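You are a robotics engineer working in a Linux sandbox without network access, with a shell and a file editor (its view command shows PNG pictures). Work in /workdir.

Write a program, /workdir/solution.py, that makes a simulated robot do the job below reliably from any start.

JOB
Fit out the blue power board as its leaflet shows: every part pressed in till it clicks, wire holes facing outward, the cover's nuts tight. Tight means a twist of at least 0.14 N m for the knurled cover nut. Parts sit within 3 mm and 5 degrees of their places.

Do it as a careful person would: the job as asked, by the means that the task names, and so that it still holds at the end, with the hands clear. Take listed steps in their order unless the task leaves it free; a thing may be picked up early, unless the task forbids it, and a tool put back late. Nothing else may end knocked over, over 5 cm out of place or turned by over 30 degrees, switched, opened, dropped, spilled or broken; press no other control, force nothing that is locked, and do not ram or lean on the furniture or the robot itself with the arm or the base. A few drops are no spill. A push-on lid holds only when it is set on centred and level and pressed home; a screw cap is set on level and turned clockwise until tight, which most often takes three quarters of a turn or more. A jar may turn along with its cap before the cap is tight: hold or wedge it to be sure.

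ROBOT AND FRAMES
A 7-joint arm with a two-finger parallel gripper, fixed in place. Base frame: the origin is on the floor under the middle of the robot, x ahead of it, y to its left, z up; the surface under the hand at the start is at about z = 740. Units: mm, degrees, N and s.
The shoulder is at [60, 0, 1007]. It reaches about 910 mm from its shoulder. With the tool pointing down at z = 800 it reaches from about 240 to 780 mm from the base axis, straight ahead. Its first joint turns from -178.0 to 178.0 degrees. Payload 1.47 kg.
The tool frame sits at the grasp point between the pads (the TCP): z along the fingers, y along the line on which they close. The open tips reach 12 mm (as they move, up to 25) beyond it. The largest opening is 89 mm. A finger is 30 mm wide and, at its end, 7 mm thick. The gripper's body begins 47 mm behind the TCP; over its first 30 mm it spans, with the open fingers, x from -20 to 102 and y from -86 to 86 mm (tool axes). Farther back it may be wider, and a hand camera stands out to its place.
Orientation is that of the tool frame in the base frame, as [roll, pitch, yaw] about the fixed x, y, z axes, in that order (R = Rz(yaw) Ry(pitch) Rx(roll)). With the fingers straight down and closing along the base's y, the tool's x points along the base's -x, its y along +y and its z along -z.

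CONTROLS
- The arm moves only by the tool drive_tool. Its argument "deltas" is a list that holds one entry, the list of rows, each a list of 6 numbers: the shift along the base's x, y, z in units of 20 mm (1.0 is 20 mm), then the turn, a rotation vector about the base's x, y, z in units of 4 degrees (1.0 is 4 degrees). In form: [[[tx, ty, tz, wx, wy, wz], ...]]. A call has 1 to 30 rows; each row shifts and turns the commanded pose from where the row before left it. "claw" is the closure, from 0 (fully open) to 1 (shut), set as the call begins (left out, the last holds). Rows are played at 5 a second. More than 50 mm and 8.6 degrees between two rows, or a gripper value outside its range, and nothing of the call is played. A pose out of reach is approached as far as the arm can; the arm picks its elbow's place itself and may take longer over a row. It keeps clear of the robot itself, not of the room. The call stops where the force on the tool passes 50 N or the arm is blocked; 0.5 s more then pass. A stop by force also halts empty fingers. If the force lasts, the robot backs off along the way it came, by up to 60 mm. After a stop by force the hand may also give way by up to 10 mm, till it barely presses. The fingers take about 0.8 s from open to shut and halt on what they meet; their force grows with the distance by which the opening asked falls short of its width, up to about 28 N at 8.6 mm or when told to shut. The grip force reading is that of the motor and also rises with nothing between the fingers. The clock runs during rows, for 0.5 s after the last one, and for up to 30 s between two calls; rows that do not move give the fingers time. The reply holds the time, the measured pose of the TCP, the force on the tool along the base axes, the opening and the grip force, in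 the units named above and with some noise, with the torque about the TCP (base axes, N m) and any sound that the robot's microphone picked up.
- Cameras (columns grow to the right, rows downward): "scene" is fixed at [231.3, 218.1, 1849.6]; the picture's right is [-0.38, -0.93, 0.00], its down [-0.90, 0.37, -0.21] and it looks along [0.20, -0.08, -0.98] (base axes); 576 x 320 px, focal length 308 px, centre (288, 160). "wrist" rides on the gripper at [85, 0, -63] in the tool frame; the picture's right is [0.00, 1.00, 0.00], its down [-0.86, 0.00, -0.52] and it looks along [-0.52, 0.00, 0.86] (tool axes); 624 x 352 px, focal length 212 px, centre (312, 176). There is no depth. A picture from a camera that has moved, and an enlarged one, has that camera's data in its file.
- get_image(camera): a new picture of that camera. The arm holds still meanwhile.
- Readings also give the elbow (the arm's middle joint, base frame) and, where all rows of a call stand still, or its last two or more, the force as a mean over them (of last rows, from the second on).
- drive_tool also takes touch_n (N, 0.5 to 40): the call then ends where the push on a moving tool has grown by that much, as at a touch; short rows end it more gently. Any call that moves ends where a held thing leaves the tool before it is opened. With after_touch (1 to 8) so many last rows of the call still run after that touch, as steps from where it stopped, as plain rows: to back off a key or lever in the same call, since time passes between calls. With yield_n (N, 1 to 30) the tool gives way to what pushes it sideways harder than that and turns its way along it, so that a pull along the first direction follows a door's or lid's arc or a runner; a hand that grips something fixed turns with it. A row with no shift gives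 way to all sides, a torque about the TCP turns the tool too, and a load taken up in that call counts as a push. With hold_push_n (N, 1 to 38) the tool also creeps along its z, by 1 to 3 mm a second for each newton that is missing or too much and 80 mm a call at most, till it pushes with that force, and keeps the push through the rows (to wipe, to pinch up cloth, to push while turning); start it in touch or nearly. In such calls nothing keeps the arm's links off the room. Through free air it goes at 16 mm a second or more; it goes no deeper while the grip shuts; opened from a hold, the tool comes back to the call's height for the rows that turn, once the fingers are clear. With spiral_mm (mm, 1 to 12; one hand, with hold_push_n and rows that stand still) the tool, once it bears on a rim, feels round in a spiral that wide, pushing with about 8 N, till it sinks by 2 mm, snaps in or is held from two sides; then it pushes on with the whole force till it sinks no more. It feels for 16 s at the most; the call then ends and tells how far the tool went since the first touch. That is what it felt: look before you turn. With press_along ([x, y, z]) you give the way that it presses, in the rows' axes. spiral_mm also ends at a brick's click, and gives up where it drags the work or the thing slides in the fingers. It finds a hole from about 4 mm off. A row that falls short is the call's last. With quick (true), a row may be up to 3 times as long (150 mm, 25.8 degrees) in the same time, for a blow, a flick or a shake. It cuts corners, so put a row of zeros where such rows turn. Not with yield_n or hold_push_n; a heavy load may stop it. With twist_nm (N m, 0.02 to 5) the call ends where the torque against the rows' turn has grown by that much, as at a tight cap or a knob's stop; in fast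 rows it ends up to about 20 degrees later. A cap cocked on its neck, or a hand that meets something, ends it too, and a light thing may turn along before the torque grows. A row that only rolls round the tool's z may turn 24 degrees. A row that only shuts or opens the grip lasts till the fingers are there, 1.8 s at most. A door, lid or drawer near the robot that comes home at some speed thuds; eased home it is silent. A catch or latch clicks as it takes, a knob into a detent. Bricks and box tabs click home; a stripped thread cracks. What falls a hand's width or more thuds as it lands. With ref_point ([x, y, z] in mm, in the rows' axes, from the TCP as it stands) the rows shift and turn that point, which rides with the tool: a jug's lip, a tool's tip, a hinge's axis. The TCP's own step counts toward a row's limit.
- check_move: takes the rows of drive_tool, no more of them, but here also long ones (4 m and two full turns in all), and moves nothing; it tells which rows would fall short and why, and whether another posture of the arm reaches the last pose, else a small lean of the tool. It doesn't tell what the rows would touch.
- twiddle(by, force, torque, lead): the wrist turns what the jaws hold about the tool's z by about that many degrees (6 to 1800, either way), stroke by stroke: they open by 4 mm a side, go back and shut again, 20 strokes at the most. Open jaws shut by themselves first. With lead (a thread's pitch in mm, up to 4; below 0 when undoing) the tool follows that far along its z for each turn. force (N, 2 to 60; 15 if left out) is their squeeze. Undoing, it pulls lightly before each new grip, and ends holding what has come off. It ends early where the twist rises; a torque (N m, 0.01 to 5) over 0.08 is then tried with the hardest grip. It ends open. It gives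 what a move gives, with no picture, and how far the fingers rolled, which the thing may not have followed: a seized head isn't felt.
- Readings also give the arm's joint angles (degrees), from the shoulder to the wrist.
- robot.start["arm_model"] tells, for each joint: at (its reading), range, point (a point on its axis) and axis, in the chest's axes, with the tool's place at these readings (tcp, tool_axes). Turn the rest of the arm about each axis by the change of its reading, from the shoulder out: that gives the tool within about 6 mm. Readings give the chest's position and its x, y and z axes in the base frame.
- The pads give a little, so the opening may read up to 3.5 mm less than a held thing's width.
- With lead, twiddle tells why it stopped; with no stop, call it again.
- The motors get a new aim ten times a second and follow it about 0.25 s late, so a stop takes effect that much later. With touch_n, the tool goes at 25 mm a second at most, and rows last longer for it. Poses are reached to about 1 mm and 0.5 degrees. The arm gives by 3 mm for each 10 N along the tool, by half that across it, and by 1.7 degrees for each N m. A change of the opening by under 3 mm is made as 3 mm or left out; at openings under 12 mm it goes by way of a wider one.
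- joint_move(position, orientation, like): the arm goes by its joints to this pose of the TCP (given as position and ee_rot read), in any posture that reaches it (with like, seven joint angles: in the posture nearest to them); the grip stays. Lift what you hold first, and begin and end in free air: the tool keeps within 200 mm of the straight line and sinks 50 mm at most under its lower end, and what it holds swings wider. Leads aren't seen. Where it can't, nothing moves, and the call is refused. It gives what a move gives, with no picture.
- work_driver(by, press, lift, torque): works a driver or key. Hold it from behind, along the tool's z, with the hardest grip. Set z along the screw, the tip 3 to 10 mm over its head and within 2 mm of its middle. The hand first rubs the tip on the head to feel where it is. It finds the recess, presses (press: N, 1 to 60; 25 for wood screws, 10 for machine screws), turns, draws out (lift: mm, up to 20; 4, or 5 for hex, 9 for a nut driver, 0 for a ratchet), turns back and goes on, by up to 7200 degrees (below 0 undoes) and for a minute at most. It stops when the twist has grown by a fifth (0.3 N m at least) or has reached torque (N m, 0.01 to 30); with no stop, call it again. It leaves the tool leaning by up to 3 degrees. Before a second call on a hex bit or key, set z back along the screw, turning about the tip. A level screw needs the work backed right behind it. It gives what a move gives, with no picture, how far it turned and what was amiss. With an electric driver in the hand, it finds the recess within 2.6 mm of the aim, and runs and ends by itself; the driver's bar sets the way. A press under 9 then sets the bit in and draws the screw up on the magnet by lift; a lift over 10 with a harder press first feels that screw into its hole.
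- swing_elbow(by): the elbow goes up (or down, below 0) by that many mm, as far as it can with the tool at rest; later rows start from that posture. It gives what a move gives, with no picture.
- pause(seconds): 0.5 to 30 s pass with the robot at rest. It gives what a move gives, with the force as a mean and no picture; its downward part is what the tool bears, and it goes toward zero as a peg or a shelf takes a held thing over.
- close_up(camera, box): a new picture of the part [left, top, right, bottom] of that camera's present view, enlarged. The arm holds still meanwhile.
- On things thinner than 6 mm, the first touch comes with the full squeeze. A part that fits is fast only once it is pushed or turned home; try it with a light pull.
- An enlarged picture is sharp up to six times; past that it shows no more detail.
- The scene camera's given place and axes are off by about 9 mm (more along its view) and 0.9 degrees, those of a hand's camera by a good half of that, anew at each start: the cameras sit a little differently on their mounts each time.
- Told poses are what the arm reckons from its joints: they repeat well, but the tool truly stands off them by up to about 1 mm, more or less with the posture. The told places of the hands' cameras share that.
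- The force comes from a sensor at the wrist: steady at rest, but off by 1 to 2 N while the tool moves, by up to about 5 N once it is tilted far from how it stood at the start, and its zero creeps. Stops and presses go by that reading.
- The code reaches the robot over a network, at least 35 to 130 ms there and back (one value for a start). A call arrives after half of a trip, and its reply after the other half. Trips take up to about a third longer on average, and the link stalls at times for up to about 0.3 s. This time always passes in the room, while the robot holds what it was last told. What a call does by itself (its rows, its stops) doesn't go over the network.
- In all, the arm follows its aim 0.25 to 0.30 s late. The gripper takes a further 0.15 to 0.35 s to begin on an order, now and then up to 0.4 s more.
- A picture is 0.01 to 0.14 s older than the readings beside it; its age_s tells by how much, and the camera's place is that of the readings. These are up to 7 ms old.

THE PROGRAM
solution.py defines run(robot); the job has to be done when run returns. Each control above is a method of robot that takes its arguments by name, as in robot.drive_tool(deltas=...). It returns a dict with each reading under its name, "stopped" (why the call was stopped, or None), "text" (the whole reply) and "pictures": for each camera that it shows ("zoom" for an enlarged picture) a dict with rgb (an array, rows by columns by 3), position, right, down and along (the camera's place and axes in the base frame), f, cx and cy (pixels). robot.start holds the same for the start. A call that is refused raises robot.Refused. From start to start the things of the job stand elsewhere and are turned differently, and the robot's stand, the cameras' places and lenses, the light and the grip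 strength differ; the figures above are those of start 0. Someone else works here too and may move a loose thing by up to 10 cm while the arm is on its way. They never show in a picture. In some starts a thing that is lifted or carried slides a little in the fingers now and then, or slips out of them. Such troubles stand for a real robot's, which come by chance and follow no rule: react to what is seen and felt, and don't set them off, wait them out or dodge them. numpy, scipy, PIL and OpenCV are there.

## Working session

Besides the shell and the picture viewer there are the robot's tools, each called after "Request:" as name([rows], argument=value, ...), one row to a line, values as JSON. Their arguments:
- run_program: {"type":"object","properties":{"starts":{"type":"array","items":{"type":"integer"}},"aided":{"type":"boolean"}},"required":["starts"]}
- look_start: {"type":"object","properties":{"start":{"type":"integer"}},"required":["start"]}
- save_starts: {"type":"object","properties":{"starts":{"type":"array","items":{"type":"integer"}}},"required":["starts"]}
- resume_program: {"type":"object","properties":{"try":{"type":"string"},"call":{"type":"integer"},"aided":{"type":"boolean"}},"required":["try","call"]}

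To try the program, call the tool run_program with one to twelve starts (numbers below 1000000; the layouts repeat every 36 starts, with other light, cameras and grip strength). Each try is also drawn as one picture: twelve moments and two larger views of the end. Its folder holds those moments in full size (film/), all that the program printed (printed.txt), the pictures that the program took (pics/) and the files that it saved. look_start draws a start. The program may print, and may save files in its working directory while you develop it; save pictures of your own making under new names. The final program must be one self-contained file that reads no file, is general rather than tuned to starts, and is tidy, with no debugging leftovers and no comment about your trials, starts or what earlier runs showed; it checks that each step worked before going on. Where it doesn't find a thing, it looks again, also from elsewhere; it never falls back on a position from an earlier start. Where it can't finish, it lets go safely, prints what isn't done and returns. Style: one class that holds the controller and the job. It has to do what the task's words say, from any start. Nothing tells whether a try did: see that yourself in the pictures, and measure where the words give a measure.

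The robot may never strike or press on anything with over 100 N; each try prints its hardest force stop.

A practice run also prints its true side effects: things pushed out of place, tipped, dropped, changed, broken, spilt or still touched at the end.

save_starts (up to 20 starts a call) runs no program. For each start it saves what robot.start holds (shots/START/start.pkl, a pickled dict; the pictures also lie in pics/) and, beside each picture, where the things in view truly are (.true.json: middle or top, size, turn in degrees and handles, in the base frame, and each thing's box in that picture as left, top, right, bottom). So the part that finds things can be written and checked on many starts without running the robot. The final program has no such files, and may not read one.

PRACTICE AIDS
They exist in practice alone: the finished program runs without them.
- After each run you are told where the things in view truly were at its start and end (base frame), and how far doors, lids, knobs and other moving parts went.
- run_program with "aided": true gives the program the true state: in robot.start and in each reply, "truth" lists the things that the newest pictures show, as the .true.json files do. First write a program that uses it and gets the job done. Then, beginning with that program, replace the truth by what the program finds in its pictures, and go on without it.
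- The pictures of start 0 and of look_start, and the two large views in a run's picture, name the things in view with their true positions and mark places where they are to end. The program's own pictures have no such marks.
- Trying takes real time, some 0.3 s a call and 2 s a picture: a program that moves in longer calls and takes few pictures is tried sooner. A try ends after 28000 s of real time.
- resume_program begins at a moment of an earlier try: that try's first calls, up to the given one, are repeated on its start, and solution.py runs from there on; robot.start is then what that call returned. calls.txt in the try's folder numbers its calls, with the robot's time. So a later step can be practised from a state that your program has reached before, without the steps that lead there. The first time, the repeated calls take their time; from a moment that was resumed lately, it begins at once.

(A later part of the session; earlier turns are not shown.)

```bash
cd /workdir/dev; cat src/g_x_match.py; cat src/c_models.py
```

```text
# ---------------------------------------------------------------- a close look at things

def same_place(fixture, frame):
    """Whether a new pose of the board or a tray is the old one; a tray's is taken either way round."""
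    off, turned = gap(fixture.frame, frame)
    return off < 5 and min(turned, 180 - turned) < 3


def over(fixture, point, reach):
    """Whether a point lies over the board or a tray, or within reach of it."""
    return (np.abs(carry(inverse(fixture.frame), point)[:2]) < np.array(fixture.shape.size) / 2 + reach).all()


def match_nearby(views, fixture):
    """The pose of the board or a tray from close views of a bit of it; None if it has moved far."""
    frame, drift = fit_shape(views, fixture.shape, fixture.frame, (2.5, 1.6, 1, 0.7, 0.5), (2, 2, 0.4, 0.2, 0.2, 0.7))
    if edge_support(views, fixture.shape, frame, drift)[1] < 0.43:
        return None
    return flat_pose(*frame[:2, 3], TABLE, yaw_of(frame))


def still_there(views, part, frame):
    near = views_of(views, carry(frame, part.shape.middle) + Z * 14, 4)
    if not near:
        return False
    found = refine(near, part.shape, part.colour, frame, spread=(3, 3, 1, 3, 3, 3))
    return plausible(found) and gap(found.frame, frame)[0] < 5


def leaning(frame):
    """Whether the buzzer leans on the table, on its rim and both pins."""
    return 20 < angle_between(frame[:3, 2], Z) < 38 and frame[2, 3] < TABLE + 7.5


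def match_closely(views, part, spot):
    """A part's pose near a spot, or None."""
    shape = part.shape
    found = refine(views, shape, part.colour, part.frame)
    for radius in (11, 26):
        found = max(found, match_part(views, shape, part.colour, spot, radius), key=lambda found: found.score)
        if found.share > 0.5 and found.fill > 0.5:
            break
    found = best_turn(views, found)
    found = refine(views, shape, part.colour, found.frame, 1.2)
    if shape is BUZZER and leaning(found.frame):
        axis = found.frame[:3, 2]
        pins = unit(np.cross(axis, Z))
        found.frame = pose(found.frame[:3, 3], np.c_[pins, np.cross(axis, pins), axis])
    return found if found.share > 0.3 and found.fill > 0.4 and found.score > 20 else None


def true_identity(views, part, found, others):
    """Which of the parts that look alike a found one is, and its match as that one."""
    best = part, found
    if any(part.shape is shape for shape in TERMINALS.values()):
        for other in others:
            more = (other.shape.body[1, 0] - part.shape.body[1, 0]) * (other.colour == part.colour)
            for way in (-1, 1) * bool(1 < abs(more) < 6):
                rival = refine(views, other.shape, other.colour, found.frame @ pose(X * way * more))
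                if rival.score > best[1].score + 8:
                    best = other, rival
        return best
    shade = shade_of(views, found)
    alike = [other for other in others if other.shape is part.shape]
    return min(alike, key=lambda other: colour_gap(shade, other.colour) - 0.15 * (other is part)), found


def match_cover(views, frame):
    """The cover's pose on the table, or None."""
    fits = [fit_shape(views, COVER, frame @ flat_pose(x, y, 0, yaw), (4, 3, 2, 1.2, 0.8), (5, 5, 0.3, 0.2, 0.2, 5))
            for x, y, yaw in ((0, 0, 0), (4, 0, 0), (-4, 0, 0), (0, 3, 0), (0, -3, 0), (0, 0, 3), (0, 0, -3))]
    frame, drift = max(fits, key=lambda fit: edge_support(views, COVER, *fit)[0])
    share = edge_support(views, COVER, frame, drift)[1]
    return Record(frame=frame, share=share) if share > 0.15 else None


def last_change(view, part):
    """The level shift and turn of a part that a view from the grasp's posture shows; None if it is gone."""
    shape, middle = part.shape, carry(part.frame, part.shape.middle)
    frame, _ = fit_shape([view], shape, part.frame, (2.5, 1.6, 1, 0.7, 0.5), (1.5, 1.5, 0.3, 0.7, 0.7, 2))
    if shape is COVER:
        return np.eye(4) if edge_support([view], shape, frame)[1] > 0.1 else None
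    found = rate([view], shape, part.colour, frame, np.zeros((1, 3)))
    way = (carry(frame, shape.middle) - middle) * (1, 1, 0)
    if found.share < (0.45 if 0 < found.fill < 0.35 else 0.2) or length(way) > 3.5:
        return None
    spin = turn(Z * turn_vector(frame[:3, :3] @ part.frame[:3, :3].T)[2] * (not shape.radial))
    return pose(middle + way - spin @ middle, spin)


def match_held(views, shape, held):
    """A held part's pose in the tool's frame, and the share of its edges that show. It is taken to
    have slid far, or turned in the fingers, only where that explains the edges clearly better."""
    tool, fits = views[0].tool, []
    down, pivot = -tool[2, :3] * (1, 0, 1), carry(held, shape.middle)
    slides = (0 * Z, 1.2 * Z, 2.5 * down, 5 * down, 8 * down, -2.5 * Z, -2.5 * X, 2.5 * X)
    tilts = [Y * tilt for tilt in ((0, -3, 3) if shape is COVER else (0, -5, 5, -11, 11, -22, 22))]
    skews = [unit(axis) * skew for axis in (X, Z, X + Z, X - Z) for skew in (-6, 6, -13, 13)]
    for spins, ways in ((tilts, slides), (skews, slides[:2] + slides[5:])):
        for slide, spin in product(ways, spins):
            sway = 3 if spin[0] or spin[2] else 0.8
            spread = (0.7 + 2 * (shape is COVER), sway / 2, 0.7, sway, 3 if spin.any() else 0.4, sway)
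            start = tool @ pose(pivot + slide, turn(spin)) @ pose(-pivot) @ held
            frame, _ = fit_shape(views, shape, start, (2, 1.4, 1, 0.7, 0.5, 0.4), spread, tool[:3, :3], 0.05)
            share = edge_support(views, shape, frame)[1]
            off = length(carry(frame, shape.middle) - carry(tool @ held, shape.middle))
            doubt = 0.02 * off + spin.any() * (0.02 if shape is COVER else 0.14 + 0.004 * gap(frame, tool @ held)[1])
            fits.append((share - doubt, inverse(tool) @ frame, share))
        if shape is COVER or max(fit[0] for fit in fits) > 0.55:
            break
    return max(fits, key=lambda fit: fit[0])[1:]


def match_board(views, known):
    """The board's pose near a known one, and the share of its edges that show; the last view is wide."""
    fits = []
    for start in (known, *likely_shifts(views[-1:], BOARD, known, 10, 4)):
        frame, _ = fit_shape(views, BOARD, start, (2.5, 1.6, 1, 0.7, 0.5), (1.5, 1.5, 0.4, 0.2, 0.2, 1.5), slack=0.05)
        fits.append((flat_pose(*frame[:3, 3], yaw_of(frame)), edge_support(views, BOARD, frame)[1]))
    return max(fits, key=lambda fit: fit[1] - 0.012 * gap(fit[0], known)[0])


def match_seated(view, shape, seat):
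    """A part's pose against its seat, or None if it isn't in it."""
    fits = [fit_shape([view], shape, shifted(seat, Z * up), (2, 1.5, 1, 0.7, 0.5), (0.3, 0.3, 4, 2, 2, 2))[0] for up in (0, 3, 6)]
    frame = max(fits, key=lambda frame: edge_support([view], shape, frame)[0])
    return inverse(seat) @ frame if edge_support([view], shape, frame)[1] > 0.25 else None


# ---------------------------------------------------------------- the kit
# The board's frame lies on the table under its middle, with x along the rows as the leaflet shows
# them and y toward the relays. A part's frame is in the middle of its body's underside, and has
# the board's axes once the part is fitted.

TABLE = 740.0
FUSE_SEATS = [(-86 + 24 * k, 0, 17.0) for k in range(6)]
RELAY_SEATS = [(-98 + 46 * k, 47, 21.1) for k in range(4)]
BUZZER_SEAT, MODULE_SEAT = (100, -8, 16.6), (94, 42, 17.3)
TERMINAL_SOCKETS = {6: (-90, -48, 16.2), 2: (-45, -48, 16.2), 4: (-2, -48, 16.2), 3: (42, -48, 16.2),
                    5: (90, -48, 16.2)}
STUDS, STUD_TOP, SHOULDER, COVER_REST = (-113, 61), 50.0, 33.6, 21.6
POCKETS = {3: (-52, -35), 2: (0, -35), 4: (52, -35), 6: (-42, 12), 5: (42, 12)}
TRAY_TOP, POCKET_TOP = 6.0, 15.0


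def solid_shape(solids, rows, step, extra=(), **more):
    """A shape of boxes, each with the options of its edges, and of further edges and boxes."""
    edges = [box_edges(*box, step, **options) for box, options in solids]
    return make_shape(edges + rows, [box for box, _ in solids] + list(extra), **more)


def board_shape():
    solids = [(block(0, 0, 0, 6, 256, 146), dict(corner=7, fillet=0.5)),
              (block(0, 0, 6, 7.6, 246, 136), dict(corner=2, floor=False))]
    sockets = [(seat, 30) for seat in RELAY_SEATS] + [(seat, 21) for seat in FUSE_SEATS]
    for (x, y, z), wide in sockets + [(MODULE_SEAT, 38), (BUZZER_SEAT, 21.7)]:
        solids.append((block(x, y, 7.6, z, wide, wide), dict(fillet=0.3)))
    rows = [rectangle(x, y + side, z, 1.7, 6.0, 3) for x, y, z in FUSE_SEATS for side in (-4.6, 4.6)]
    for poles, (x, y, z) in TERMINAL_SOCKETS.items():
        solids.append((block(x, y, 7.6, z, 5.08 * poles + 7.3, 12.4), {}))
        rows.append(rectangle(x, y, z, 5.08 * poles + 3.5, 8.6, 3))
    rows += [cylinder_edges(x, 0, SHOULDER, STUD_TOP, 2.5, 3, 0.8, False) for x in STUDS]
    rows += [circle(x, y, 9.2, 2.9, 2) for x in (-117, 117) for y in (-62, 62)]
    posts = [box for x in STUDS for box in disc_blocks(x, 0, 7.6, SHOULDER, 4.7) + disc_blocks(x, 0, 7, STUD_TOP, 2.5)]
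    colours = {1: "blue", **{len(solids) - 1 - k: "green" for k in range(len(TERMINAL_SOCKETS))}}
    return solid_shape(solids, rows, 3, posts, size=(256, 146), plate=solid_shape(solids[:1], [], 4), nests=[],
                       colours=colours)


def tray_shape(size, nests, pegs=()):
    solids = [(block(0, 0, 0, TRAY_TOP, *size), dict(corner=7, fillet=0.5))]
    solids += [(block(x, y, TRAY_TOP, z, wide + 7.2, deep + 7.2), dict(floor=False)) for x, y, z, wide, deep in nests]
    solids += [(block(x, y, TRAY_TOP, 9.5, 3.4, 3.4), dict(floor=False)) for x, y in pegs]
    return solid_shape(solids, [rectangle(*nest, 3) for nest in nests], 3, size=size,
                       plate=solid_shape(solids[:1], [], 4), nests=nests)


def box_corners(box):
    return np.array([(x, y, z) for x in np.array(box)[:, 0] for y in np.array(box)[:, 1] for z in np.array(box)[:, 2]], float)


def part_shape(solids, rows, step, extra=(), body=None, hulls=None, alike=360, blades=(), metal=None, radial=False,
               stands=True, caught=0.0):
    """A part. Its body is what the jaws take, its hulls have its colour and its blades the metal's.
    It looks the same when turned about its z by alike degrees; if radial, its body is round.
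    Its socket keeps it upright once it is no more than caught above its seat."""
    shape = solid_shape(solids, rows + list(blades), step, extra, alike=alike, metal=metal, radial=radial,
                        stands=stands, caught=caught, blades=[samples[:, :3] for samples in blades])
    shape.body = np.array(body or solids[0][0], float)
    shape.hulls = hulls or [box_corners(shape.body)]
    shape.corners = np.vstack([box_corners(box) for box in shape.boxes])
    shape.middle = (shape.corners.min(0) + shape.corners.max(0)) / 2
    shape.core = 0.6 * box_corners(shape.body) + 0.4 * shape.body.mean(0)
    shape.radius = length(shape.corners - shape.middle).max()
    shape.pins = -shape.corners[:, 2].min()
    return shape


def drum(z0, z1, radius):
    return [np.vstack([circle(0, 0, z, radius, 4)[:, :3] for z in (z0, z1)])]


def blade(x, y, along, wide, long, tip, taper):
    bends = [(-wide, 0), (-wide, taper - long), (-tip, -long), (tip, -long), (wide, taper - long), (wide, 0)]
    return outline([(x, y, 0) + along * a / 2 + Z * z for a, z in bends], np.cross(along, Z), 1.5, PIN, False)


def fuse_shape():
    solids = [(block(0, 0, 0, 10, 4.3, 18.5), dict(fillet=0.3)), (block(0, 0, 10, 12.3, 5.6, 19.1), dict(fillet=0.3))]
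    blades = [blade(0, y, Y, 5.1, 6.6, 3.2, 1.6) for y in (-4.7, 4.7)]
    return part_shape(solids, [], 1.5, [block(0, 0, -6.6, 0, 0.45, 14.5)], block(0, 0, 0, 12.3, 5, 19), alike=180,
                      blades=blades, metal="grey", stands=False, caught=4.6)


def relay_shape():
    spots = [(-8.5, 0, Y), (8.5, 0, Y), (0, 8, X), (0, -8, Y)]
    return part_shape([(block(0, 0, 0, 25, 28, 28), dict(fillet=1.1))], [rectangle(0, -10.15, 25, 22, 3.2, 1.5)], 2,
                      [block(0, -1.4, -11, -10.6, 18, 20)], metal="brass", caught=5.5,
                      blades=[blade(x, y, way, 6.5, 11, 4.5, 1.3) for x, y, way in spots])


def terminal_shape(poles):
    long = 3.8 + 5.08 * poles
    solids = [(block(0, 0, 0, 14, long, 15), dict(fillet=0.7)), (block(0, 2, -6.6, 0, long - 1.8, 7.1), {})]
    tip = outline([(a * (long / 2 - 1.9), 2 + b * 2.55, -7.9) for a, b in ((-1, -1), (1, -1), (1, 1), (-1, 1))], -Z, 1.5)
    holes = [outline([(x - 1.5, -7.5, 4), (x + 1.5, -7.5, 4), (x + 1.5, -7.5, 8.6), (x - 1.5, -7.5, 8.6)], -Y, 1.5)
             for x in 5.08 * (np.arange(poles) - (poles - 1) / 2)]
    return part_shape(solids, [tip] + holes, 1.5, [block(0, 2, -7.9, -6.6, long - 3.8, 5.1)], stands=False, caught=3.5,
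                      hulls=[box_corners(solids[0][0]), box_corners(block(0, 2, -7.6, 0, long - 2, 6.9))])


def module_shape():
    fins = [(block(4.69 * k, 3.55, 10.2, 22.15, 1.5, 32.7), dict(floor=False)) for k in range(-4, 5)]
    pins = [cylinder_edges(x, y, -5.9, 0, 1, 1.5) for x, y in ((-12, 12), (-12, -12), (12, 5), (12, -5))]
    return part_shape([(block(0, 0, 0, 10.2, 40, 40), dict(fillet=0.85))] + fins, pins, 2.5,
                      [block(0, 0, -5.9, -5.5, 26, 26)], block(0, 0, 0, 22.15, 40, 40), caught=3.0)


def buzzer_shape():
    rows = [cylinder_edges(0, 0, 0, 15, 11.9, 2, 0.9), circle(0, 0, 15, 2, 1.5)]
    rows += [cylinder_edges(x, 0, -6, 0, 0.8, 1.5) for x in (-6, 6)]
    return part_shape([], rows, 2, disc_blocks(0, 0, 0, 15, 11.9) + [block(0, 0, -6, -5.6, 13.6, 1.6)],
                      block(0, 0, 0, 15, 23.8, 23.8), drum(0, 15, 11.8), 180, radial=True, caught=3.0)


def nut_shape():
    rows = [cylinder_edges(0, 0, 3.4, 12.4, 11.06, 2), circle(0, 0, 12.4, 2.5, 1.5), circle(0, 0, 0, 2.5, 1.5, -Z),
            cylinder_edges(0, 0, 0, 3.4, 5.5, 2)]
    return part_shape([], rows, 2, disc_blocks(0, 0, 3.4, 12.4, 11.06) + disc_blocks(0, 0, 0, 3.4, 5.5),
                      block(0, 0, 3.4, 12.4, 22, 22), drum(3.4, 12.4, 11.06), 10, radial=True)


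def cover_shape():
    rim = outline([(-97, -17, 15), (97, -17, 15), (97, 17, 15), (-97, 17, 15)], Z, 3, PIN)
    holes = [circle(x, 0, 15, 3, 1) for x in (-87, 87)]
    shape = part_shape([], [rim] + holes, 3, [block(0, 0, 0, 15, 194, 34)], block(0, 0, 0, 15, 194, 34), alike=180)
    shape.kind[:] = MARK
    return shape


BOARD = board_shape()
SMALL_TRAY = tray_shape((170, 216), [(-60 + 24 * k, -82, 13.6, 1.7, 15.8) for k in range(6)]
                        + [(x, y, POCKET_TOP, 2.7 + 5.08 * poles, 7.8) for poles, (x, y) in POCKETS.items()],
                        [(-30, 72), (30, 72)])
RELAY_TRAY = tray_shape((152, 200), [(x, y, 18, 22.6, 24.5) for x in (-38, 38) for y in (-70, -5)]
                        + [(-38, 62.5, 13.5, 28, 28), (38, 62.5, 13.5, 15.8, 3.6)])
FUSE, RELAY, MODULE, BUZZER, NUT, COVER = (fuse_shape(), relay_shape(), module_shape(), buzzer_shape(), nut_shape(),
                                           cover_shape())
TERMINALS = {poles: terminal_shape(poles) for poles in TERMINAL_SOCKETS}


def job_parts():
    """The leaflet's steps, each a list of parts with their seats on the board."""
    def part(name, shape, colour, seat):
        return Record(name=name, shape=shape, colour=colour, seat=pose(seat), frame=None, fitted=False,
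                      refuted=[], failed=[], aims=[], rounds=0, shoves=0)

    fuses = zip(("purple", "orange", "brown", "red", "blue", "yellow"), FUSE_SEATS)
    relays = zip(("black", "grey", "yellow", "teal"), RELAY_SEATS)
    return [[part(f"{colour} fuse", FUSE, colour, seat) for colour, seat in fuses],
            [part("cover", COVER, None, (np.mean(STUDS), 0, COVER_REST))],
            [part(f"{side} nut", NUT, "brass", (x, 0, COVER_REST + 15)) for side, x in zip(("left", "right"), STUDS)],
            [part(f"{colour} relay", RELAY, colour, seat) for colour, seat in relays],
            [part("buzzer", BUZZER, "black", BUZZER_SEAT), part("module", MODULE, "grey", MODULE_SEAT)],
            [part(f"{poles} pole terminal", TERMINALS[poles], "green", socket - 2 * Y)
             for poles, socket in TERMINAL_SOCKETS.items()]]


# ---------------------------------------------------------------- the hand, in the tool's frame

WIDEST = 88.8  # the jaws' largest opening


def tip_of(opening):
    """How far the fingertips reach beyond the TCP; they move on an arc."""
    return np.sqrt(55 ** 2 - (opening / 2 - 9) ** 2) - 29.9


@lru_cache(maxsize=256)
def hand_boxes(opening):
    half, tip = opening / 2, tip_of(opening)
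    side = [(15.7, half, half + 7, tip - 40, tip), (10.5, half + 7, half + 13, tip - 40, tip - 10.5),
            (18, half + 2, half + 20, tip - 55, tip - 38), (18, min(half, 14), half + 36, -77, tip - 54)]
    boxes = [[(-x, min(s * a, s * b), z0), (x, max(s * a, s * b), z1)] for x, a, b, z0, z1 in side for s in (-1, 1)]
    return np.array(boxes + [[(-20, -52, -77), (20, 52, -50)]])


HAND_REAR = [[(45, -24, -105), (104, 24, -48)], [(-42, -52, -150), (38, 52, -77)], [(-54.5, -28, -135), (-42, 28, -78)],
             [(-46, -46, -250), (46, 46, -150)]]


@lru_cache(maxsize=256)
def hand_points(opening):
    """Points all over the fingers, and over the rest of the hand with the camera and the flange."""
    boxes = list(hand_boxes(opening)) + HAND_REAR
    tips = np.vstack([box_points(box, 2.4) for box in boxes[:4]])
    rest = np.vstack([box_points(box, 7 if k < 8 else 12) for k, box in enumerate(boxes[4:])])
    return tips[(tips[:, 2] > tips[:, 2].max() - 22) | (np.arange(len(tips)) % 3 == 0)], rest


def finger_shape(opening):
    """Those edges of the fingers that stand out against what lies behind them."""
    half, tip, rows = opening / 2, tip_of(opening) - 0.5, []
    for s in (-1, 1):
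        rows += [edge((-14.6, s * half, tip - 32), (-14.6, s * half, tip - 5), -X, -s * Y, 1.5),
                 edge((-11, s * half, tip - 0.6), (11, s * half, tip - 0.6), Z, -s * Y, 1.5),
                 edge((15.7, s * (half + 6.9), tip - 9), (15.7, s * (half + 6.9), tip - 4), X, s * Y, 1),
                 edge((14.7, s * (half + 2.5), tip - 0.4), (14.7, s * (half + 5.5), tip - 0.4), X, Z, 1)]
    return make_shape(rows, [])
```

```bash
cd /workdir/dev; cat src/a_geom.py src/b_shape.py src/d_view.py | cut -c1-170
```

```text
"""Fits out the blue power board: fuses, cover, nuts, relays, buzzer, module and terminals."""
from functools import lru_cache
from itertools import product
from types import SimpleNamespace as Record

import cv2
import numpy as np
from scipy import ndimage
from scipy.optimize import linear_sum_assignment
from scipy.spatial.transform import Rotation

# ---------------------------------------------------------------- poses (4 x 4, mm and degrees)

X, Y, Z = np.eye(3)


def turn(vector):
    """The rotation matrix of a rotation vector, or of several."""
    return Rotation.from_rotvec(vector, degrees=True).as_matrix()


def turn_vector(matrix):
    return Rotation.from_matrix(matrix).as_rotvec(degrees=True)


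def pose(position=(0, 0, 0), rotation=None):
    position = np.asarray(position, float)
    rotation = np.eye(3) if rotation is None else np.asarray(rotation)
    out = np.zeros(np.broadcast_shapes(position.shape[:-1], rotation.shape[:-2]) + (4, 4))
    out[..., :3, :3], out[..., :3, 3], out[..., 3, 3] = rotation, position, 1
    return out


def flat_pose(x, y, z, yaw):
    return pose((x, y, z), turn(Z * yaw))


def inverse(frame):
    return np.linalg.inv(frame)


def carry(frame, points):
    """Points of a frame, or of several frames, in the outer frame."""
    points = np.asarray(points, float)
    if points.ndim == 1:
        return frame[..., :3, :3] @ points + frame[..., :3, 3]
    if frame.ndim == 2:
        return points @ frame[:3, :3].T + frame[:3, 3]
    rows = frame[..., :3, :].reshape(-1, 4) @ np.vstack([points.T, np.ones(len(points))])
    return np.swapaxes(rows.reshape(frame.shape[:-2] + (3, len(points))), -1, -2)


def shifted(frame, shift):
    return pose(frame[..., :3, 3] + shift, frame[..., :3, :3])


def unit(vector):
    return vector / np.maximum(np.linalg.norm(vector, axis=-1, keepdims=True), 1e-9)


def length(vector):
    return np.linalg.norm(vector, axis=-1)


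def angle_between(a, b):
    return np.degrees(np.arccos(np.clip(np.sum(unit(a) * unit(b), -1), -1, 1)))


def yaw_of(frame):
    return np.degrees(np.arctan2(frame[..., 1, 0], frame[..., 0, 0]))


def gap(a, b):
    """How far apart two poses are: mm and degrees."""
    return length(a[:3, 3] - b[:3, 3]), length(turn_vector(a[:3, :3] @ b[:3, :3].T))


def aligning(a, b):
    """The smallest rotation that takes direction a to direction b."""
    return turn(unit(np.cross(a, b)) * angle_between(a, b))


# ---------------------------------------------------------------- shapes
# A shape is a list of sample points on its edges and of the boxes that fill it. A row of edge
# samples holds: point, tangent, the two faces' normals, fillet radius, kind, length stood for.

CREASE, LIMB, MARK, PIN = range(4)


def edge(a, b, n1, n2, step, kind=CREASE, fillet=0.0):
    a, b = np.asarray(a, float), np.asarray(b, float)
    count = max(1, int(round(length(b - a) / step + 0.013)))
    points = a + (b - a) * ((np.arange(count) + 0.5) / count)[:, None]
    rest = np.r_[unit(b - a), n1, n2, fillet, kind, length(b - a) / count]
    return np.c_[points, np.tile(rest, (count, 1))]


def box_edges(low, high, step, fillet=0.0, floor=True, corner=0.0):
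    """The edges of a box; without the floor's if it grows out of something."""
    ends = np.array([low, high], float) + np.array([[fillet], [-fillet]])
    rows = []
    for along in range(3):
        i, j = (along + 1) % 3, (along + 2) % 3
        for si in (0, 1):
            for sj in (0, 1):
                if along == 2 and corner or not floor and (i == 2 and not si or j == 2 and not sj):
                    continue
                a, b = ends[0].copy(), ends[1].copy()
                a[i] = b[i] = ends[si, i]
                a[j] = b[j] = ends[sj, j]
                a[along] += corner
                b[along] -= corner
                rows.append(edge(a, b, np.eye(3)[i] * (2 * si - 1), np.eye(3)[j] * (2 * sj - 1),
                                 step, CREASE, fillet))
    return np.vstack(rows)


def outline(corners, normal, step, kind=MARK, closed=True):
    """A line drawn on a face, or the rim of a thin blade, which shows from both sides."""
    corners, normal = np.asarray(corners, float), np.asarray(normal, float)
    pairs = list(zip(corners, np.roll(corners, -1, 0)))[:None if closed else -1]
    other = -normal if kind == PIN else normal
    return np.vstack([edge(a, b, normal, other, step, kind) for a, b in pairs])


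def rectangle(x, y, z, wide, deep, step):
    signs = np.array([(-1, -1), (1, -1), (1, 1), (-1, 1)]) / 2
    return outline([(x + a * wide, y + b * deep, z) for a, b in signs], Z, step)


def circle(x, y, z, radius, step, normal=Z, rim=False, fillet=0.0):
    count = max(8, int(round(2 * np.pi * round(radius) / step)))
    a = np.arange(count) * 2 * np.pi / count
    out = np.c_[np.cos(a), np.sin(a), np.zeros(count)]
    face = np.tile(normal, (count, 1))
    points = np.array([x, y, z]) + out * (radius - fillet) - face * fillet
    rest = np.tile([fillet, CREASE if rim else MARK, 2 * np.pi * radius / count], (count, 1))
    return np.c_[points, np.cross(Z, out), face, out if rim else face, rest]


def cylinder_edges(x, y, z0, z1, radius, step, fillet=0.0, floor=True):
    rows = [circle(x, y, z1, radius, step, Z, True, fillet)]
    if floor:
        rows.append(circle(x, y, z0, radius, step, -Z, True, fillet))
    for a in np.arange(0, 360, 15):
        at = np.array([x, y, 0]) + turn(Z * a)[:, 0] * radius
        rows.append(edge(at + Z * (z0 + fillet), at + Z * (z1 - fillet), turn(Z * (a - 7.5))[:, 0],
                         turn(Z * (a + 7.5))[:, 0], step, LIMB))
    return np.vstack(rows)


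def block(x, y, z0, z1, wide, deep):
    return [(x - wide / 2, y - deep / 2, z0), (x + wide / 2, y + deep / 2, z1)]


def disc_blocks(x, y, z0, z1, radius):
    """Boxes that together nearly fill a cylinder."""
    return [block(x, y, z0, z1, 2 * radius * np.cos(a), 2 * radius * np.sin(a))
            for a in np.radians([20, 45, 70])]


def box_points(box, step):
    """Points on the faces of a box."""
    low, high = np.asarray(box, float)
    lines = [np.linspace(a, b, max(2, int(np.ceil((b - a) / step)) + 1)) for a, b in zip(low, high)]
    points = np.stack(np.meshgrid(*lines), -1).reshape(-1, 3)
    return points[((points == low) | (points == high)).any(1)]


def make_shape(rows, boxes, **extra):
    rows = np.vstack(rows)
    return Record(points=rows[:, :3], tangent=rows[:, 3:6], n1=rows[:, 6:9], n2=rows[:, 9:12],
                  fillet=rows[:, 12], kind=rows[:, 13].astype(int), span=rows[:, 14],
                  boxes=np.array(boxes, float).reshape(-1, 2, 3), **extra)


def hidden(points, eye, boxes, shrink=0.25):
    """Which points lie behind or in one of the boxes, seen from the eye."""
    if not len(boxes) or not len(points):
        return np.zeros(len(points), bool)
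    ray = (eye - points).astype(np.float32)
    ray[np.abs(ray) < 1e-6] = 1e-6
    near = np.zeros((len(points), len(boxes)), np.float32)
    far = np.ones_like(near)
    for k in range(3):
        a = (boxes[:, 0, k] + shrink - points[:, k, None]).astype(np.float32) / ray[:, k, None]
        b = (boxes[:, 1, k] - shrink - points[:, k, None]).astype(np.float32) / ray[:, k, None]
        near, far = np.maximum(near, np.minimum(a, b)), np.minimum(far, np.maximum(a, b))
    return (near < far).any(1)


def seen_edges(shape, eye):
    """The edge samples that show from the eye (shape's frame): index, point, is it a contour."""
    ray = unit(eye - shape.points)
    f1, f2 = np.sum(shape.n1 * ray, 1), np.sum(shape.n2 * ray, 1)
    contour = f1 * f2 <= 0
    shown = np.maximum(f1, f2) > np.where(shape.kind == MARK, 0.2, 0)
    shown &= (contour | (shape.kind != LIMB)) & (np.abs(np.sum(shape.tangent * ray, 1)) < 0.96)
    index = np.flatnonzero(shown)
    middle = unit(shape.n1[index] + shape.n2[index])
    side = unit(np.cross(ray[index], shape.tangent[index]))
    side *= np.sign(np.sum(side * middle, 1))[:, None]
    fillet = shape.fillet[index, None]
    points = shape.points[index] + np.where(contour[index, None], side, middle) * fillet
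    clear = ~hidden(shape.points[index] + (shape.n1[index] + shape.n2[index]) * fillet, eye, shape.boxes)
    return index[clear], points[clear], contour[index[clear]]


# ---------------------------------------------------------------- pictures and edge fitting

def camera_pose(picture):
    axes = Rotation.from_matrix(np.c_[picture["right"], picture["down"], picture["along"]])
    return pose(picture["position"], axes.as_matrix())


def make_view(picture, opening, tool, mount):
    """A picture of the hand camera, with the tool's pose and the camera's true place on the tool."""
    rgb = np.asarray(picture["rgb"], np.uint8)
    soft = cv2.GaussianBlur(rgb.astype(np.float32), (0, 0), 0.9)
    level = cv2.GaussianBlur(soft.mean(2), (0, 0), 2.0)[..., None] + 25
    dx = cv2.Sobel(soft, cv2.CV_32F, 1, 0, scale=1 / 8) / level
    dy = cv2.Sobel(soft, cv2.CV_32F, 0, 1, scale=1 / 8) / level
    grain = max(0.002, float(np.percentile(length(dx[::3, ::3]), 35)))
    return Record(rgb=rgb, soft=soft, dx=dx, dy=dy, grain=grain, tool=tool, camera=tool @ mount,
                  opening=opening, f=float(picture["f"]), size=np.array(rgb.shape[1::-1]),
                  centre=np.array([picture["cx"], picture["cy"]]) - 0.5, screens=[])


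def project(view, points):
    """Pixels and depths of points of the base frame."""
    local = (points - view.camera[:3, 3]) @ view.camera[:3, :3]
    depth = np.maximum(local[..., 2], 1.0)
    return local[..., :2] / depth[..., None] * view.f + view.centre, depth


def rays(view, pixels):
    local = (np.asarray(pixels, float) - view.centre) / view.f
    return unit(np.concatenate([local, np.ones(local.shape[:-1] + (1,))], -1)) @ view.camera[:3, :3].T


def on_level(view, pixels, z):
    """Where the rays of these pixels meet the level z."""
    ray, eye = rays(view, pixels), view.camera[:3, 3]
    return eye + ray * ((z - eye[2]) / np.minimum(ray[..., 2], -1e-3))[..., None]


def sample(image, pixels):
    pixels = np.asarray(pixels, np.float32)
    flat = pixels.reshape(1, -1, 2) if pixels.ndim != 3 else pixels
    if not flat.size:
        return np.zeros(pixels.shape[:-1] + image.shape[2:], image.dtype)
    out = cv2.remap(image, flat[..., 0], flat[..., 1], cv2.INTER_LINEAR, borderMode=cv2.BORDER_REPLICATE)
    return out.reshape(pixels.shape[:-1] + image.shape[2:])


def in_sight(view, points, margin=3, hand=True):
    """Which points are in the picture and neither behind the hand nor behind a known thing."""
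    pixels, depth = project(view, points)
    good = (depth > 20) & ((pixels > margin) & (pixels < view.size - 1 - margin)).all(-1)
    screens = view.screens + [(view.tool, hand_boxes(round(view.opening, 1)))] * hand
    for frame, boxes in screens:
        back = inverse(frame)
        good[good] = ~hidden(carry(back, points[good]), carry(back, view.camera[:3, 3]), boxes)
    return good


def find_edges(view, shape, frame, reach, hand=True):
    """Looks up to reach mm to both sides of each edge sample for the edge in the picture."""
    eye = view.camera[:3, 3]
    index, points, contour = seen_edges(shape, carry(inverse(frame), eye))
    points = carry(frame, points)
    good = in_sight(view, points, hand=hand)
    index, points, contour = index[good], points[good], contour[good]
    across = unit(np.cross(points - eye, shape.tangent[index] @ frame[:3, :3].T))
    found = Record(index=index, points=points, across=across, contour=contour,
                   offset=np.zeros(len(index)), strength=np.zeros(len(index)), pixel=np.ones(len(index)))
    if not len(index):
        return found
    pixels, _ = project(view, points)
    normal = unit((across @ view.camera[:3, :3])[:, :2])
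    scale = np.sum((project(view, points + 0.1 * across)[0] - pixels) * normal, 1) / 0.1
    half = int(np.ceil(max(2.0, reach * np.median(scale)))) + 1
    steps = np.arange(-half, half + 1)
    line = pixels[:, None] + steps[:, None] * normal[:, None]
    dx, dy = sample(view.dx, line), sample(view.dy, line)
    nx, ny = normal[:, 0, None, None], normal[:, 1, None, None]
    power = length(dx * nx + dy * ny)
    clean = np.maximum(power - 1.5 * length(dx * ny - dy * nx) - 1.5 * view.grain, 0)[:, 1:-1]
    peak = (power[:, 1:-1] >= power[:, :-2]) & (power[:, 1:-1] > power[:, 2:])
    strength = peak * clean / (clean + 0.012)
    best = np.argmax(strength * np.exp(-(steps[1:-1] / (0.8 * half)) ** 2), 1)
    row = np.arange(len(best))
    a, b, c = power[row, best], power[row, best + 1], power[row, best + 2]
    fine = np.clip(0.5 * (a - c) / np.minimum(a - 2 * b + c, -1e-9), -0.5, 0.5)
    found.offset, found.strength, found.pixel = (steps[best + 1] + fine) / scale, strength[row, best], 1 / scale
    return found


def edge_weights(found, shape, reach):
    width = np.maximum(0.35 * reach, 0.6 * found.pixel)
    return (found.strength * shape.span[found.index] / (1 + (found.offset / width) ** 2) ** 2
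            / (found.pixel ** 2 + 0.1 ** 2) * 0.1)


def levers(found, about):
    """How each edge sample moves across itself with a shift (mm) and a turn (degrees)."""
    return np.c_[found.across, np.radians(np.cross(found.points - about, found.across))]


def moved(frame, change):
    return pose(frame[:3, 3] + change[:3], turn(change[3:6]) @ frame[:3, :3])


def fit_shape(views, shape, frame, reaches=(2.5, 1.5, 0.8, 0.5), spread=(9, 9, 9, 20, 20, 20),
              axes=np.eye(3), slack=0.4):
    """Fits a shape's pose to the edges of the views. It stays near the given pose, within about
    spread (mm, degrees, along axes); each view may be off by slack mm, as the arm is."""
    first, count = frame, len(views)
    both = np.kron(np.eye(2), axes)
    prior = np.zeros((6 + 3 * count,) * 2)
    prior[:6, :6] = both @ np.diag(1 / np.square(np.asarray(spread, float))) @ both.T
    prior[6:, 6:] = np.eye(3 * count) / (slack if count > 1 else 0.001) ** 2
    drift = np.zeros((count, 3))
    for reach in reaches:
        away = np.r_[frame[:3, 3] - first[:3, 3], turn_vector(frame[:3, :3] @ first[:3, :3].T), drift.ravel()]
        matrix, vector = prior.copy(), -prior @ away
        for k, view in enumerate(views):
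            found = find_edges(view, shape, shifted(frame, drift[k]), reach)
            rows = np.zeros((len(found.index), len(vector)))
            rows[:, :6], rows[:, 6 + 3 * k:9 + 3 * k] = levers(found, frame[:3, 3]), found.across
            weighted = rows.T * edge_weights(found, shape, reach)
            matrix += weighted @ rows
            vector += weighted @ found.offset
        change = np.linalg.solve(matrix, vector)
        frame, drift = moved(frame, change), drift + change[6:].reshape(-1, 3)
    return frame, drift


def fit_mount(views, mount):
    """The camera's true place on the tool, from pictures of the fingers at different openings."""
    shapes = [finger_shape(view.opening) for view in views]
    tries = np.mgrid[-10:10.1, -10:10.1, -22:22.1:2].reshape(3, -1).T @ mount[:3, :3].T
    score = 0
    for view, shape in zip(views, shapes):
        view.camera = view.tool @ mount
        power = np.minimum(np.hypot(length(view.dx), length(view.dy)), 0.08)
        dark = cv2.erode(view.soft.max(2), np.ones((5, 5), np.uint8)) < 90
        pixels = project(view, carry(view.tool, shape.points - tries[:, None]))[0]
        score = score + sample(cv2.GaussianBlur(power * dark, (0, 0), 2.0), pixels).mean(1)
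    mount = shifted(mount, tries[np.argmax(score)])
    for reach in (2.0, 1.5, 1.0, 0.7, 0.5, 0.4, 0.3):
        matrix, vector, strength = np.diag([0.1] * 3 + [1.0] * 3), np.zeros(6), []
        for view, shape in zip(views, shapes):
            view.camera = view.tool @ mount
            found = find_edges(view, shape, view.tool, reach, hand=False)
            rows = -levers(found, view.camera[:3, 3]) @ np.kron(np.eye(2), view.tool[:3, :3])
            weighted = rows.T * edge_weights(found, shape, reach)
            matrix, vector = matrix + weighted @ rows, vector + weighted @ found.offset
            strength += list(found.strength * (np.abs(found.offset) < 0.15))
        mount = moved(mount, np.linalg.solve(matrix, vector))
    return mount, np.mean(strength)
```

```bash
cd /workdir/dev; cat lg.sh tools.py sim.py p.py ed.py build.py; ls ../runs | tail -12; cat ../runs/025*/printed.txt | head -60 | cut -c1-220
```

```text
#!/bin/bash
# short digest of a run's log
for d in /workdir/runs/$1*; do echo "#### $d"; python3 - $d <<'P'
import sys,re
out=[];cur=None
for l in open(sys.argv[1]+'/printed.txt'):
    l=l.rstrip()
    if not l.strip(): continue
    m=re.match(r'\[(\d+) (\d+)s (\d+)\] +(.*)',l); t=m.group(4) if m else l
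    if m: last=m
    if t.startswith('=='):
        n=t[3:].rsplit(' ',1)[0]
        if n!=cur: out.append(f'\n{m.group(1)} {n}:'); cur=n
    elif t.startswith('grasp'): g=re.search(r'\[(\w) ([\d.]+)',t); out.append(' '+(g.group(1)+str(round(float(g.group(2)))) if g else 'NOGRASP'))
    elif t.startswith("drag"): out.append(" D")
    elif t.startswith('push'): out.append('*' if 'SNAP' in t else '.')
    elif 'survey' in t: out.append(' <'+t.replace('survey ','').replace('missing [] ','').replace('new []','')[:110]+'>')
    elif 'twiddle' in t: out.append('T' if 'rose to the torque' in t else 't')
    elif 'REFUSED' in t: out.append(' REF')
    elif t.startswith('!') and 'left the tool' not in t: out.append(' !('+t[2:60]+')')
    elif not m: out.append(' {'+t.split(': ',1)[-1][:70]+'}')
print(''.join(out),last.groups()[:3])
P
done
import sys,pickle,glob,os,time; sys.path.insert(0,'/workdir/dev')
from lib import *
np.set_printoptions(suppress=True,precision=2,linewidth=170)
def draw(view,shape,frame,img=None,color=(255,0,255),up=1,gain=1.6,hand=True):
    if img is None:
        img=(255*(view.rgb/255.)**(1/gain)).astype(np.uint8); img=cv2.resize(img,None,fx=up,fy=up,interpolation=cv2.INTER_CUBIC)
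    idx,p,c=seen_edges(shape,carry(inverse(frame),view.camera[:3,3])); P=carry(frame,p); g=in_sight(view,P,hand=hand)
    T=shape.tangent[idx]@frame[:3,:3].T*shape.span[idx,None]*.22
    for a,b in zip(project(view,(P-T)[g])[0],project(view,(P+T)[g])[0]):
        cv2.line(img,tuple((((a+.5)*up-.5)*16).astype(int).tolist()),tuple((((b+.5)*up-.5)*16).astype(int).tolist()),color,1,cv2.LINE_AA,4)
    return img
def grid(imgs,out,cols=3,scale=1,labels=None):
    h=max(i.shape[0] for i in imgs); w=max(i.shape[1] for i in imgs)
    M=np.zeros((h*((len(imgs)+cols-1)//cols),w*cols,3),np.uint8)
    for k,i in enumerate(imgs):
        i=np.ascontiguousarray(i)
        if labels: cv2.putText(i,str(labels[k]),(3,14),cv2.FONT_HERSHEY_SIMPLEX,.45,(255,255,0),1,cv2.LINE_AA)
        M[k//cols*h:k//cols*h+i.shape[0],k%cols*w:k%cols*w+i.shape[1]]=i
    if scale!=1: M=cv2.resize(M,None,fx=scale,fy=scale,interpolation=cv2.INTER_AREA)
    cv2.imwrite(out,M[...,::-1])
def fitdims(groups,builder,P,free,reaches=(3,2,1.5,1,.7,.5,.4,.4),mount=None,fitmount=False,slack=.5,spread=(9,9,9,9,9,9),hand=True):
    """groups: list of dict(views,frame,arg); P dict of params (updated)"""
    for reach in reaches:
        nv=sum(len(g['views']) for g in groups); n0=len(free)+6; n=n0+6*len(groups)+3*nv
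        H=np.zeros((n,n)); b=np.zeros(n); k=n0+6*len(groups); tot=[]
        H[np.arange(len(free)),np.arange(len(free))]+=1/1.**2
        H[len(free):n0,len(free):n0]+=np.eye(6)*(.01 if fitmount else 1e9)
        for gi,g in enumerate(groups):
            sh=builder(P,*g.get('arg',())); g.setdefault('drift',np.zeros((len(g['views']),3))); g.setdefault('f0',g['frame'])
            D=[]
            for f in free:
                s2=builder({**P,f:P[f]+1e-4},*g.get('arg',())); D.append((s2.points+unit(s2.n1+s2.n2)*s2.fillet[:,None]-sh.points-unit(sh.n1+sh.n2)*sh.fillet[:,None])/1e-4 if len(s2.points)==len(sh.points) else 0*sh.points)
            D=np.array(D).reshape(len(free),len(sh.points),3)
            o=n0+6*gi; pr=1/np.square(np.array(g.get('spread',spread),float)); H[o:o+6,o:o+6]+=np.diag(pr)
            b[o:o+6]-=pr*np.r_[g['frame'][:3,3]-g['f0'][:3,3],turn_vector(g['frame'][:3,:3]@g['f0'][:3,:3].T)]
            for vi,v in enumerate(g['views']):
                if mount is not None: v.camera=v.tool@mount
                fd=find_edges(v,sh,shifted(g['frame'],g['drift'][vi]),reach,hand=hand)
                J=np.zeros((len(fd.index),n)); J[:,:len(free)]=np.einsum('fnk,nk->nf',D[:,fd.index],fd.across@g['frame'][:3,:3])
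                J[:,len(free):n0]=-levers(fd,v.camera[:3,3])@np.kron(np.eye(2),v.tool[:3,:3])
                J[:,o:o+6]=levers(fd,g['frame'][:3,3]); J[:,k:k+3]=fd.across
                w=edge_weights(fd,sh,reach); H+=(J.T*w)@J; b+=(J.T*w)@fd.offset
                sl=g.get('slack',slack); H[k:k+3,k:k+3]+=np.eye(3)/sl**2; b[k:k+3]-=g['drift'][vi]/sl**2; k+=3; tot+=list(fd.offset[fd.strength>.3])
        x=np.linalg.solve(H,b); k=n0+6*len(groups)
        for i,f in enumerate(free): P[f]+=x[i]
        if mount is not None: mount=moved(mount,x[len(free):n0])
        for gi,g in enumerate(groups):
            g['frame']=moved(g['frame'],x[n0+6*gi:n0+6*gi+6]); m=len(g['views']); g['drift']+=x[k:k+3*m].reshape(-1,3); k+=3*m
    print('med res',np.median(np.abs(tot)).round(3),{f:round(float(P[f]),2) for f in free})
    return mount
MOUNT = pose((85.49, 0, -63.24), np.c_[Y, (-0.8556, 0, -0.5177), (-0.5177, 0, 0.8556)])
def load(path,mount,opening=88.8):
    p=pickle.load(open(path,'rb'))['pic']; return make_view(p,opening,camera_pose(p)@inverse(MOUNT),mount)
def unpack(p):
    v=make_view(dict(rgb=cv2.imdecode(p['png'],1),f=p['f'],cx=p['centre'][0]+.5,cy=p['centre'][1]+.5),p['opening'],p['tool'],inverse(p['tool'])@p['camera']); return v
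def survey(k):
    d=pickle.load(open(sorted(glob.glob(f'/workdir/runs/*_start{k}/survey.pkl'))[-1],'rb')); d['views']=[unpack(p) for p in d['views']]; d['calib']=[unpack(p) for p in d.get('calib',[])]; return Record(**d)
def gam(i,g=1.6): return (255*(np.clip(i,0,255)/255.)**(1/g)).astype(np.uint8)
def rec(run,n):
    f=sorted(glob.glob(f'/workdir/runs/{run}*/x{n:03d}_*.pkl'))[0]; d=pickle.load(open(f,'rb')); V=[]
    for p in d['views']:
        v=make_view(dict(rgb=cv2.imdecode(p['png'],1)[...,::-1],f=p['f'],cx=p['centre'][0]+.5,cy=p['centre'][1]+.5),p['opening'],p['tool'],inverse(p['tool'])@p['camera'])
        V.append(add_colours(v,*d['cast']))
    d['views']=V; return Record(**d)
def crop(v,pt,r,size=200,img=None):
    px,dp=project(v,np.asarray(pt,float)); z=size/2/(r*v.f/dp); M=np.c_[np.eye(2)*z,size/2-z*px]
    return cv2.warpAffine(gam(v.rgb,1.3) if img is None else img,M,(size,size),flags=cv2.INTER_CUBIC)
from p import *
for k in map(int,sys.argv[1:]):
    F,parts,fo=world(k); out=[]; t=time.time(); J=np.array([0,0,0,120,0,60,0.])
    if F[0].frame[:2,0]@unit(F[0].frame[:2,3])<-.5: parts[:6]=parts[:6][::-1]
    for p in parts:
        seq=''
        for r in range(6):
            T=make_terrain(F+[q for q in parts if q is not p],fo); sc=Record(arm=arm,terrain=T,fixtures=F,joints=J); p.frame=on_support(p.shape,p.frame,T)
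            g=choose_grasp(sc,p,p.shape is not BUZZER or leaning(p.frame))
            if g is None or g.risk>8:
                d=choose_shove(sc,p,3)
                if d:
                    seq+='D'; p.frame=shifted(p.frame,d.way); 
                    if p.shape is FUSE: up=p.frame[2,:3]; p.frame=pose(p.frame[:3,3],aligning(p.frame[:3,0]*np.sign(up[0]),Z)@p.frame[:3,:3]); p.frame[2,3]=740
                    continue
            if g is None: seq+='!'; break
            seq+='FSLK'[g.purpose]+('?' if g.risk>8 else '')
            if g.purpose==FIT:
                st=seat_for(sc,p,g.held,g.width); seq+='%d/%.0f'%(angle_between(g.held[:3,2],-Z),max(0,-hand_room(T,st@inverse(g.held),(g.width,))))
                if p.shape is FUSE: c=carry(inverse(g.held),(-15.7,0,tip_of(19))); seq+='z%.0f'%c[2]
                break
            ways=sorted(resting_ways(p.shape,g.held[None],g.width),key=lambda w:w[2][0]+20*~w[3][0]); purpose,up=ways[0][:2]
            f=place_for(sc,p.shape,g.held,g.width,up)
            if f is None: seq+='#'; break
            if p.shape is BUZZER and purpose==STAND: f=f@pose((0,0,0),turn(X*29))
            if p.shape is FUSE: f=pose(f[:3,3],aligning(f[:3,:3]@unit(np.array([np.sign(up[0]),0,.04])),Z)@f[:3,:3])
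            f=shifted(f,Z*(740-carry(f,np.vstack(p.shape.hulls+[p.shape.corners[p.shape.corners[:,2]<0]]))[:,2].min()))
            p.frame=f; p.aims.append(purpose)
        out.append(p.name[:2]+p.name.split()[-1][0]+':'+seq); p.frame=F[0].frame@p.seat
    print(k,round(time.time()-t),' '.join(out),flush=True)
from tools import *
start=pickle.load(open('/workdir/shots/0/start.pkl','rb')); arm=arm_record(start)
def world(k):
    w=pickle.load(open(f'/workdir/dev/w{k}.pkl','rb')); steps=job_parts(); parts=[p for s in steps for p in s]
    F=[Record(shape=sh,frame=f,colour=None) for sh,f in zip((BOARD,SMALL_TRAY,RELAY_TRAY),w['F'])]
    for p in parts: p.frame=w['parts'].get(p.name,w['cover'])
    return F,parts,strangers(w['H'],F+parts)
if __name__=='__main__':
  for k in map(int,sys.argv[1:]):
    F,parts,fo=world(k); out=[]; t=time.time()
    for i,p in enumerate(parts):
        T=make_terrain(F+[q for q in parts if q is not p],fo); sc=Record(arm=arm,terrain=T,fixtures=F,joints=np.array([0,0,0,120,0,60,0.]))
        p.frame=on_support(p.shape,p.frame,T); V=viewpoints(sc,MOUNT,carry(p.frame,p.shape.middle),p.shape.radius,190,3) if p.colour else None
        if V is not None:
            E=[unit(carry(v,MOUNT[:3,3])-p.frame[:3,3]) for v in V]; m=min([angle_between(E[a],E[a-1]) for a in range(len(E))],default=0)
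            if m<35: out.append('VIEW%d'%m)
        g=choose_grasp(sc,p); out.append(p.name[:2]+p.name.split()[-1][0]+':'+('NONE%s'%p.frame[:3,3].round().tolist() if g is None else 'FSLK'[g.purpose]+'%.1f'%(g.cost-4.5*g.purpose)))
        p.frame=F[0].frame@p.seat
    print(k,round(time.time()-t),' '.join(out),flush=True)
import glob
def sub(old,new,count=1):
    hits=[f for f in glob.glob('/workdir/dev/src/*.py')+['/workdir/dev/debug.py'] if old in open(f).read()]
    assert len(hits)==1 and (count==0 or open(hits[0]).read().count(old)==count),(old[:70],hits,[open(h).read().count(old) for h in hits])
    s=open(hits[0]).read(); open(hits[0],'w').write(s.replace(old,new))
def block(first,until,new):
    """replace from the text first up to (not including) the text until"""
    hits=[f for f in glob.glob('/workdir/dev/src/*.py')+['/workdir/dev/debug.py'] if first in open(f).read()]
    assert len(hits)==1,(first,hits); s=open(hits[0]).read(); assert s.count(first)==1,first
    a=s.index(first); b=len(s) if until is None else s.index(until,a+len(first)); open(hits[0],'w').write(s[:a]+new+s[b:])
import glob,sys
src=''.join(open(f).read() for f in sorted(glob.glob('/workdir/dev/src/*.py')))
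open('/workdir/dev/lib.py','w').write(src)
extra=''.join(open(f).read() for f in sys.argv[1:] if f!='final')
if len(sys.argv)>1: open('/workdir/solution.py','w').write(src+extra)
020_start3
021_start0
022_start0
023_start12
023_start14
023_start27
023_start3
024_start12
024_start14
024_start27
024_start3
025_start12
[165 256s 154]   shut 0 [-0.2 0 -0.3]
[172 265s 161]   touch True [0.4 -0 4.8] [0 0.1 0.2] zero [-0.3 0 0] 
[173 267s 162] 4.74 [-0.2 -0.3 2.4] sent [0 0 -1.9] went [0.2 0.1 -0.1]  [-0.02 -0.03 0]
[174 268s 163] 4.64 [-0.7 -0.1 6.9] sent [-0 -0.1 -3.8] went [0.8 0.4 -0.2] [0.1 0 -0] [0 0 0]
[175 269s 164] 4.34 [-0.9 -0.6 10.8] sent [-0.2 -0.1 -5.7] went [1.6 1.3 -0.5] [0.2 -0.3 -0] [-0.02 0.01 0]
[176 270s 165] 4.04 [-1.7 -0.2 15] sent [-0.4 -0.2 -7.6] went [2.1 1.3 -0.8] [0.3 -0.4 0] [-0.01 0.04 0.01]
[177 271s 166] 3.84 [-1.9 -1.9 18] sent [-0.7 -0.3 -9.5] went [2 1.5 -1] [0.2 -0.4 0] [-0.05 0.06 0.02]
[178 273s 168] 2.84 [-2.5 -2.2 22.2] sent [-1.1 -0.6 -11.4] went [1.8 1.5 -2] [0.3 -0.5 0] [0.06 0.06 -0.03]
[179 274s 169] wiggle [1 0 0] 0.34 [-3.5 -1.6 17.3] went [1.9 0.5 -4.5]
[179 274s 169] snap True
 
 
 
 
 
 
 
 
 
 
 
 
 
 
 
 
 
 
 
 
 
 
 
 
 
 
 
 
 
 
 
 
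 
 
 
 
 
 
 
 
 
 
 
 
 
 
 
 
 
 
```

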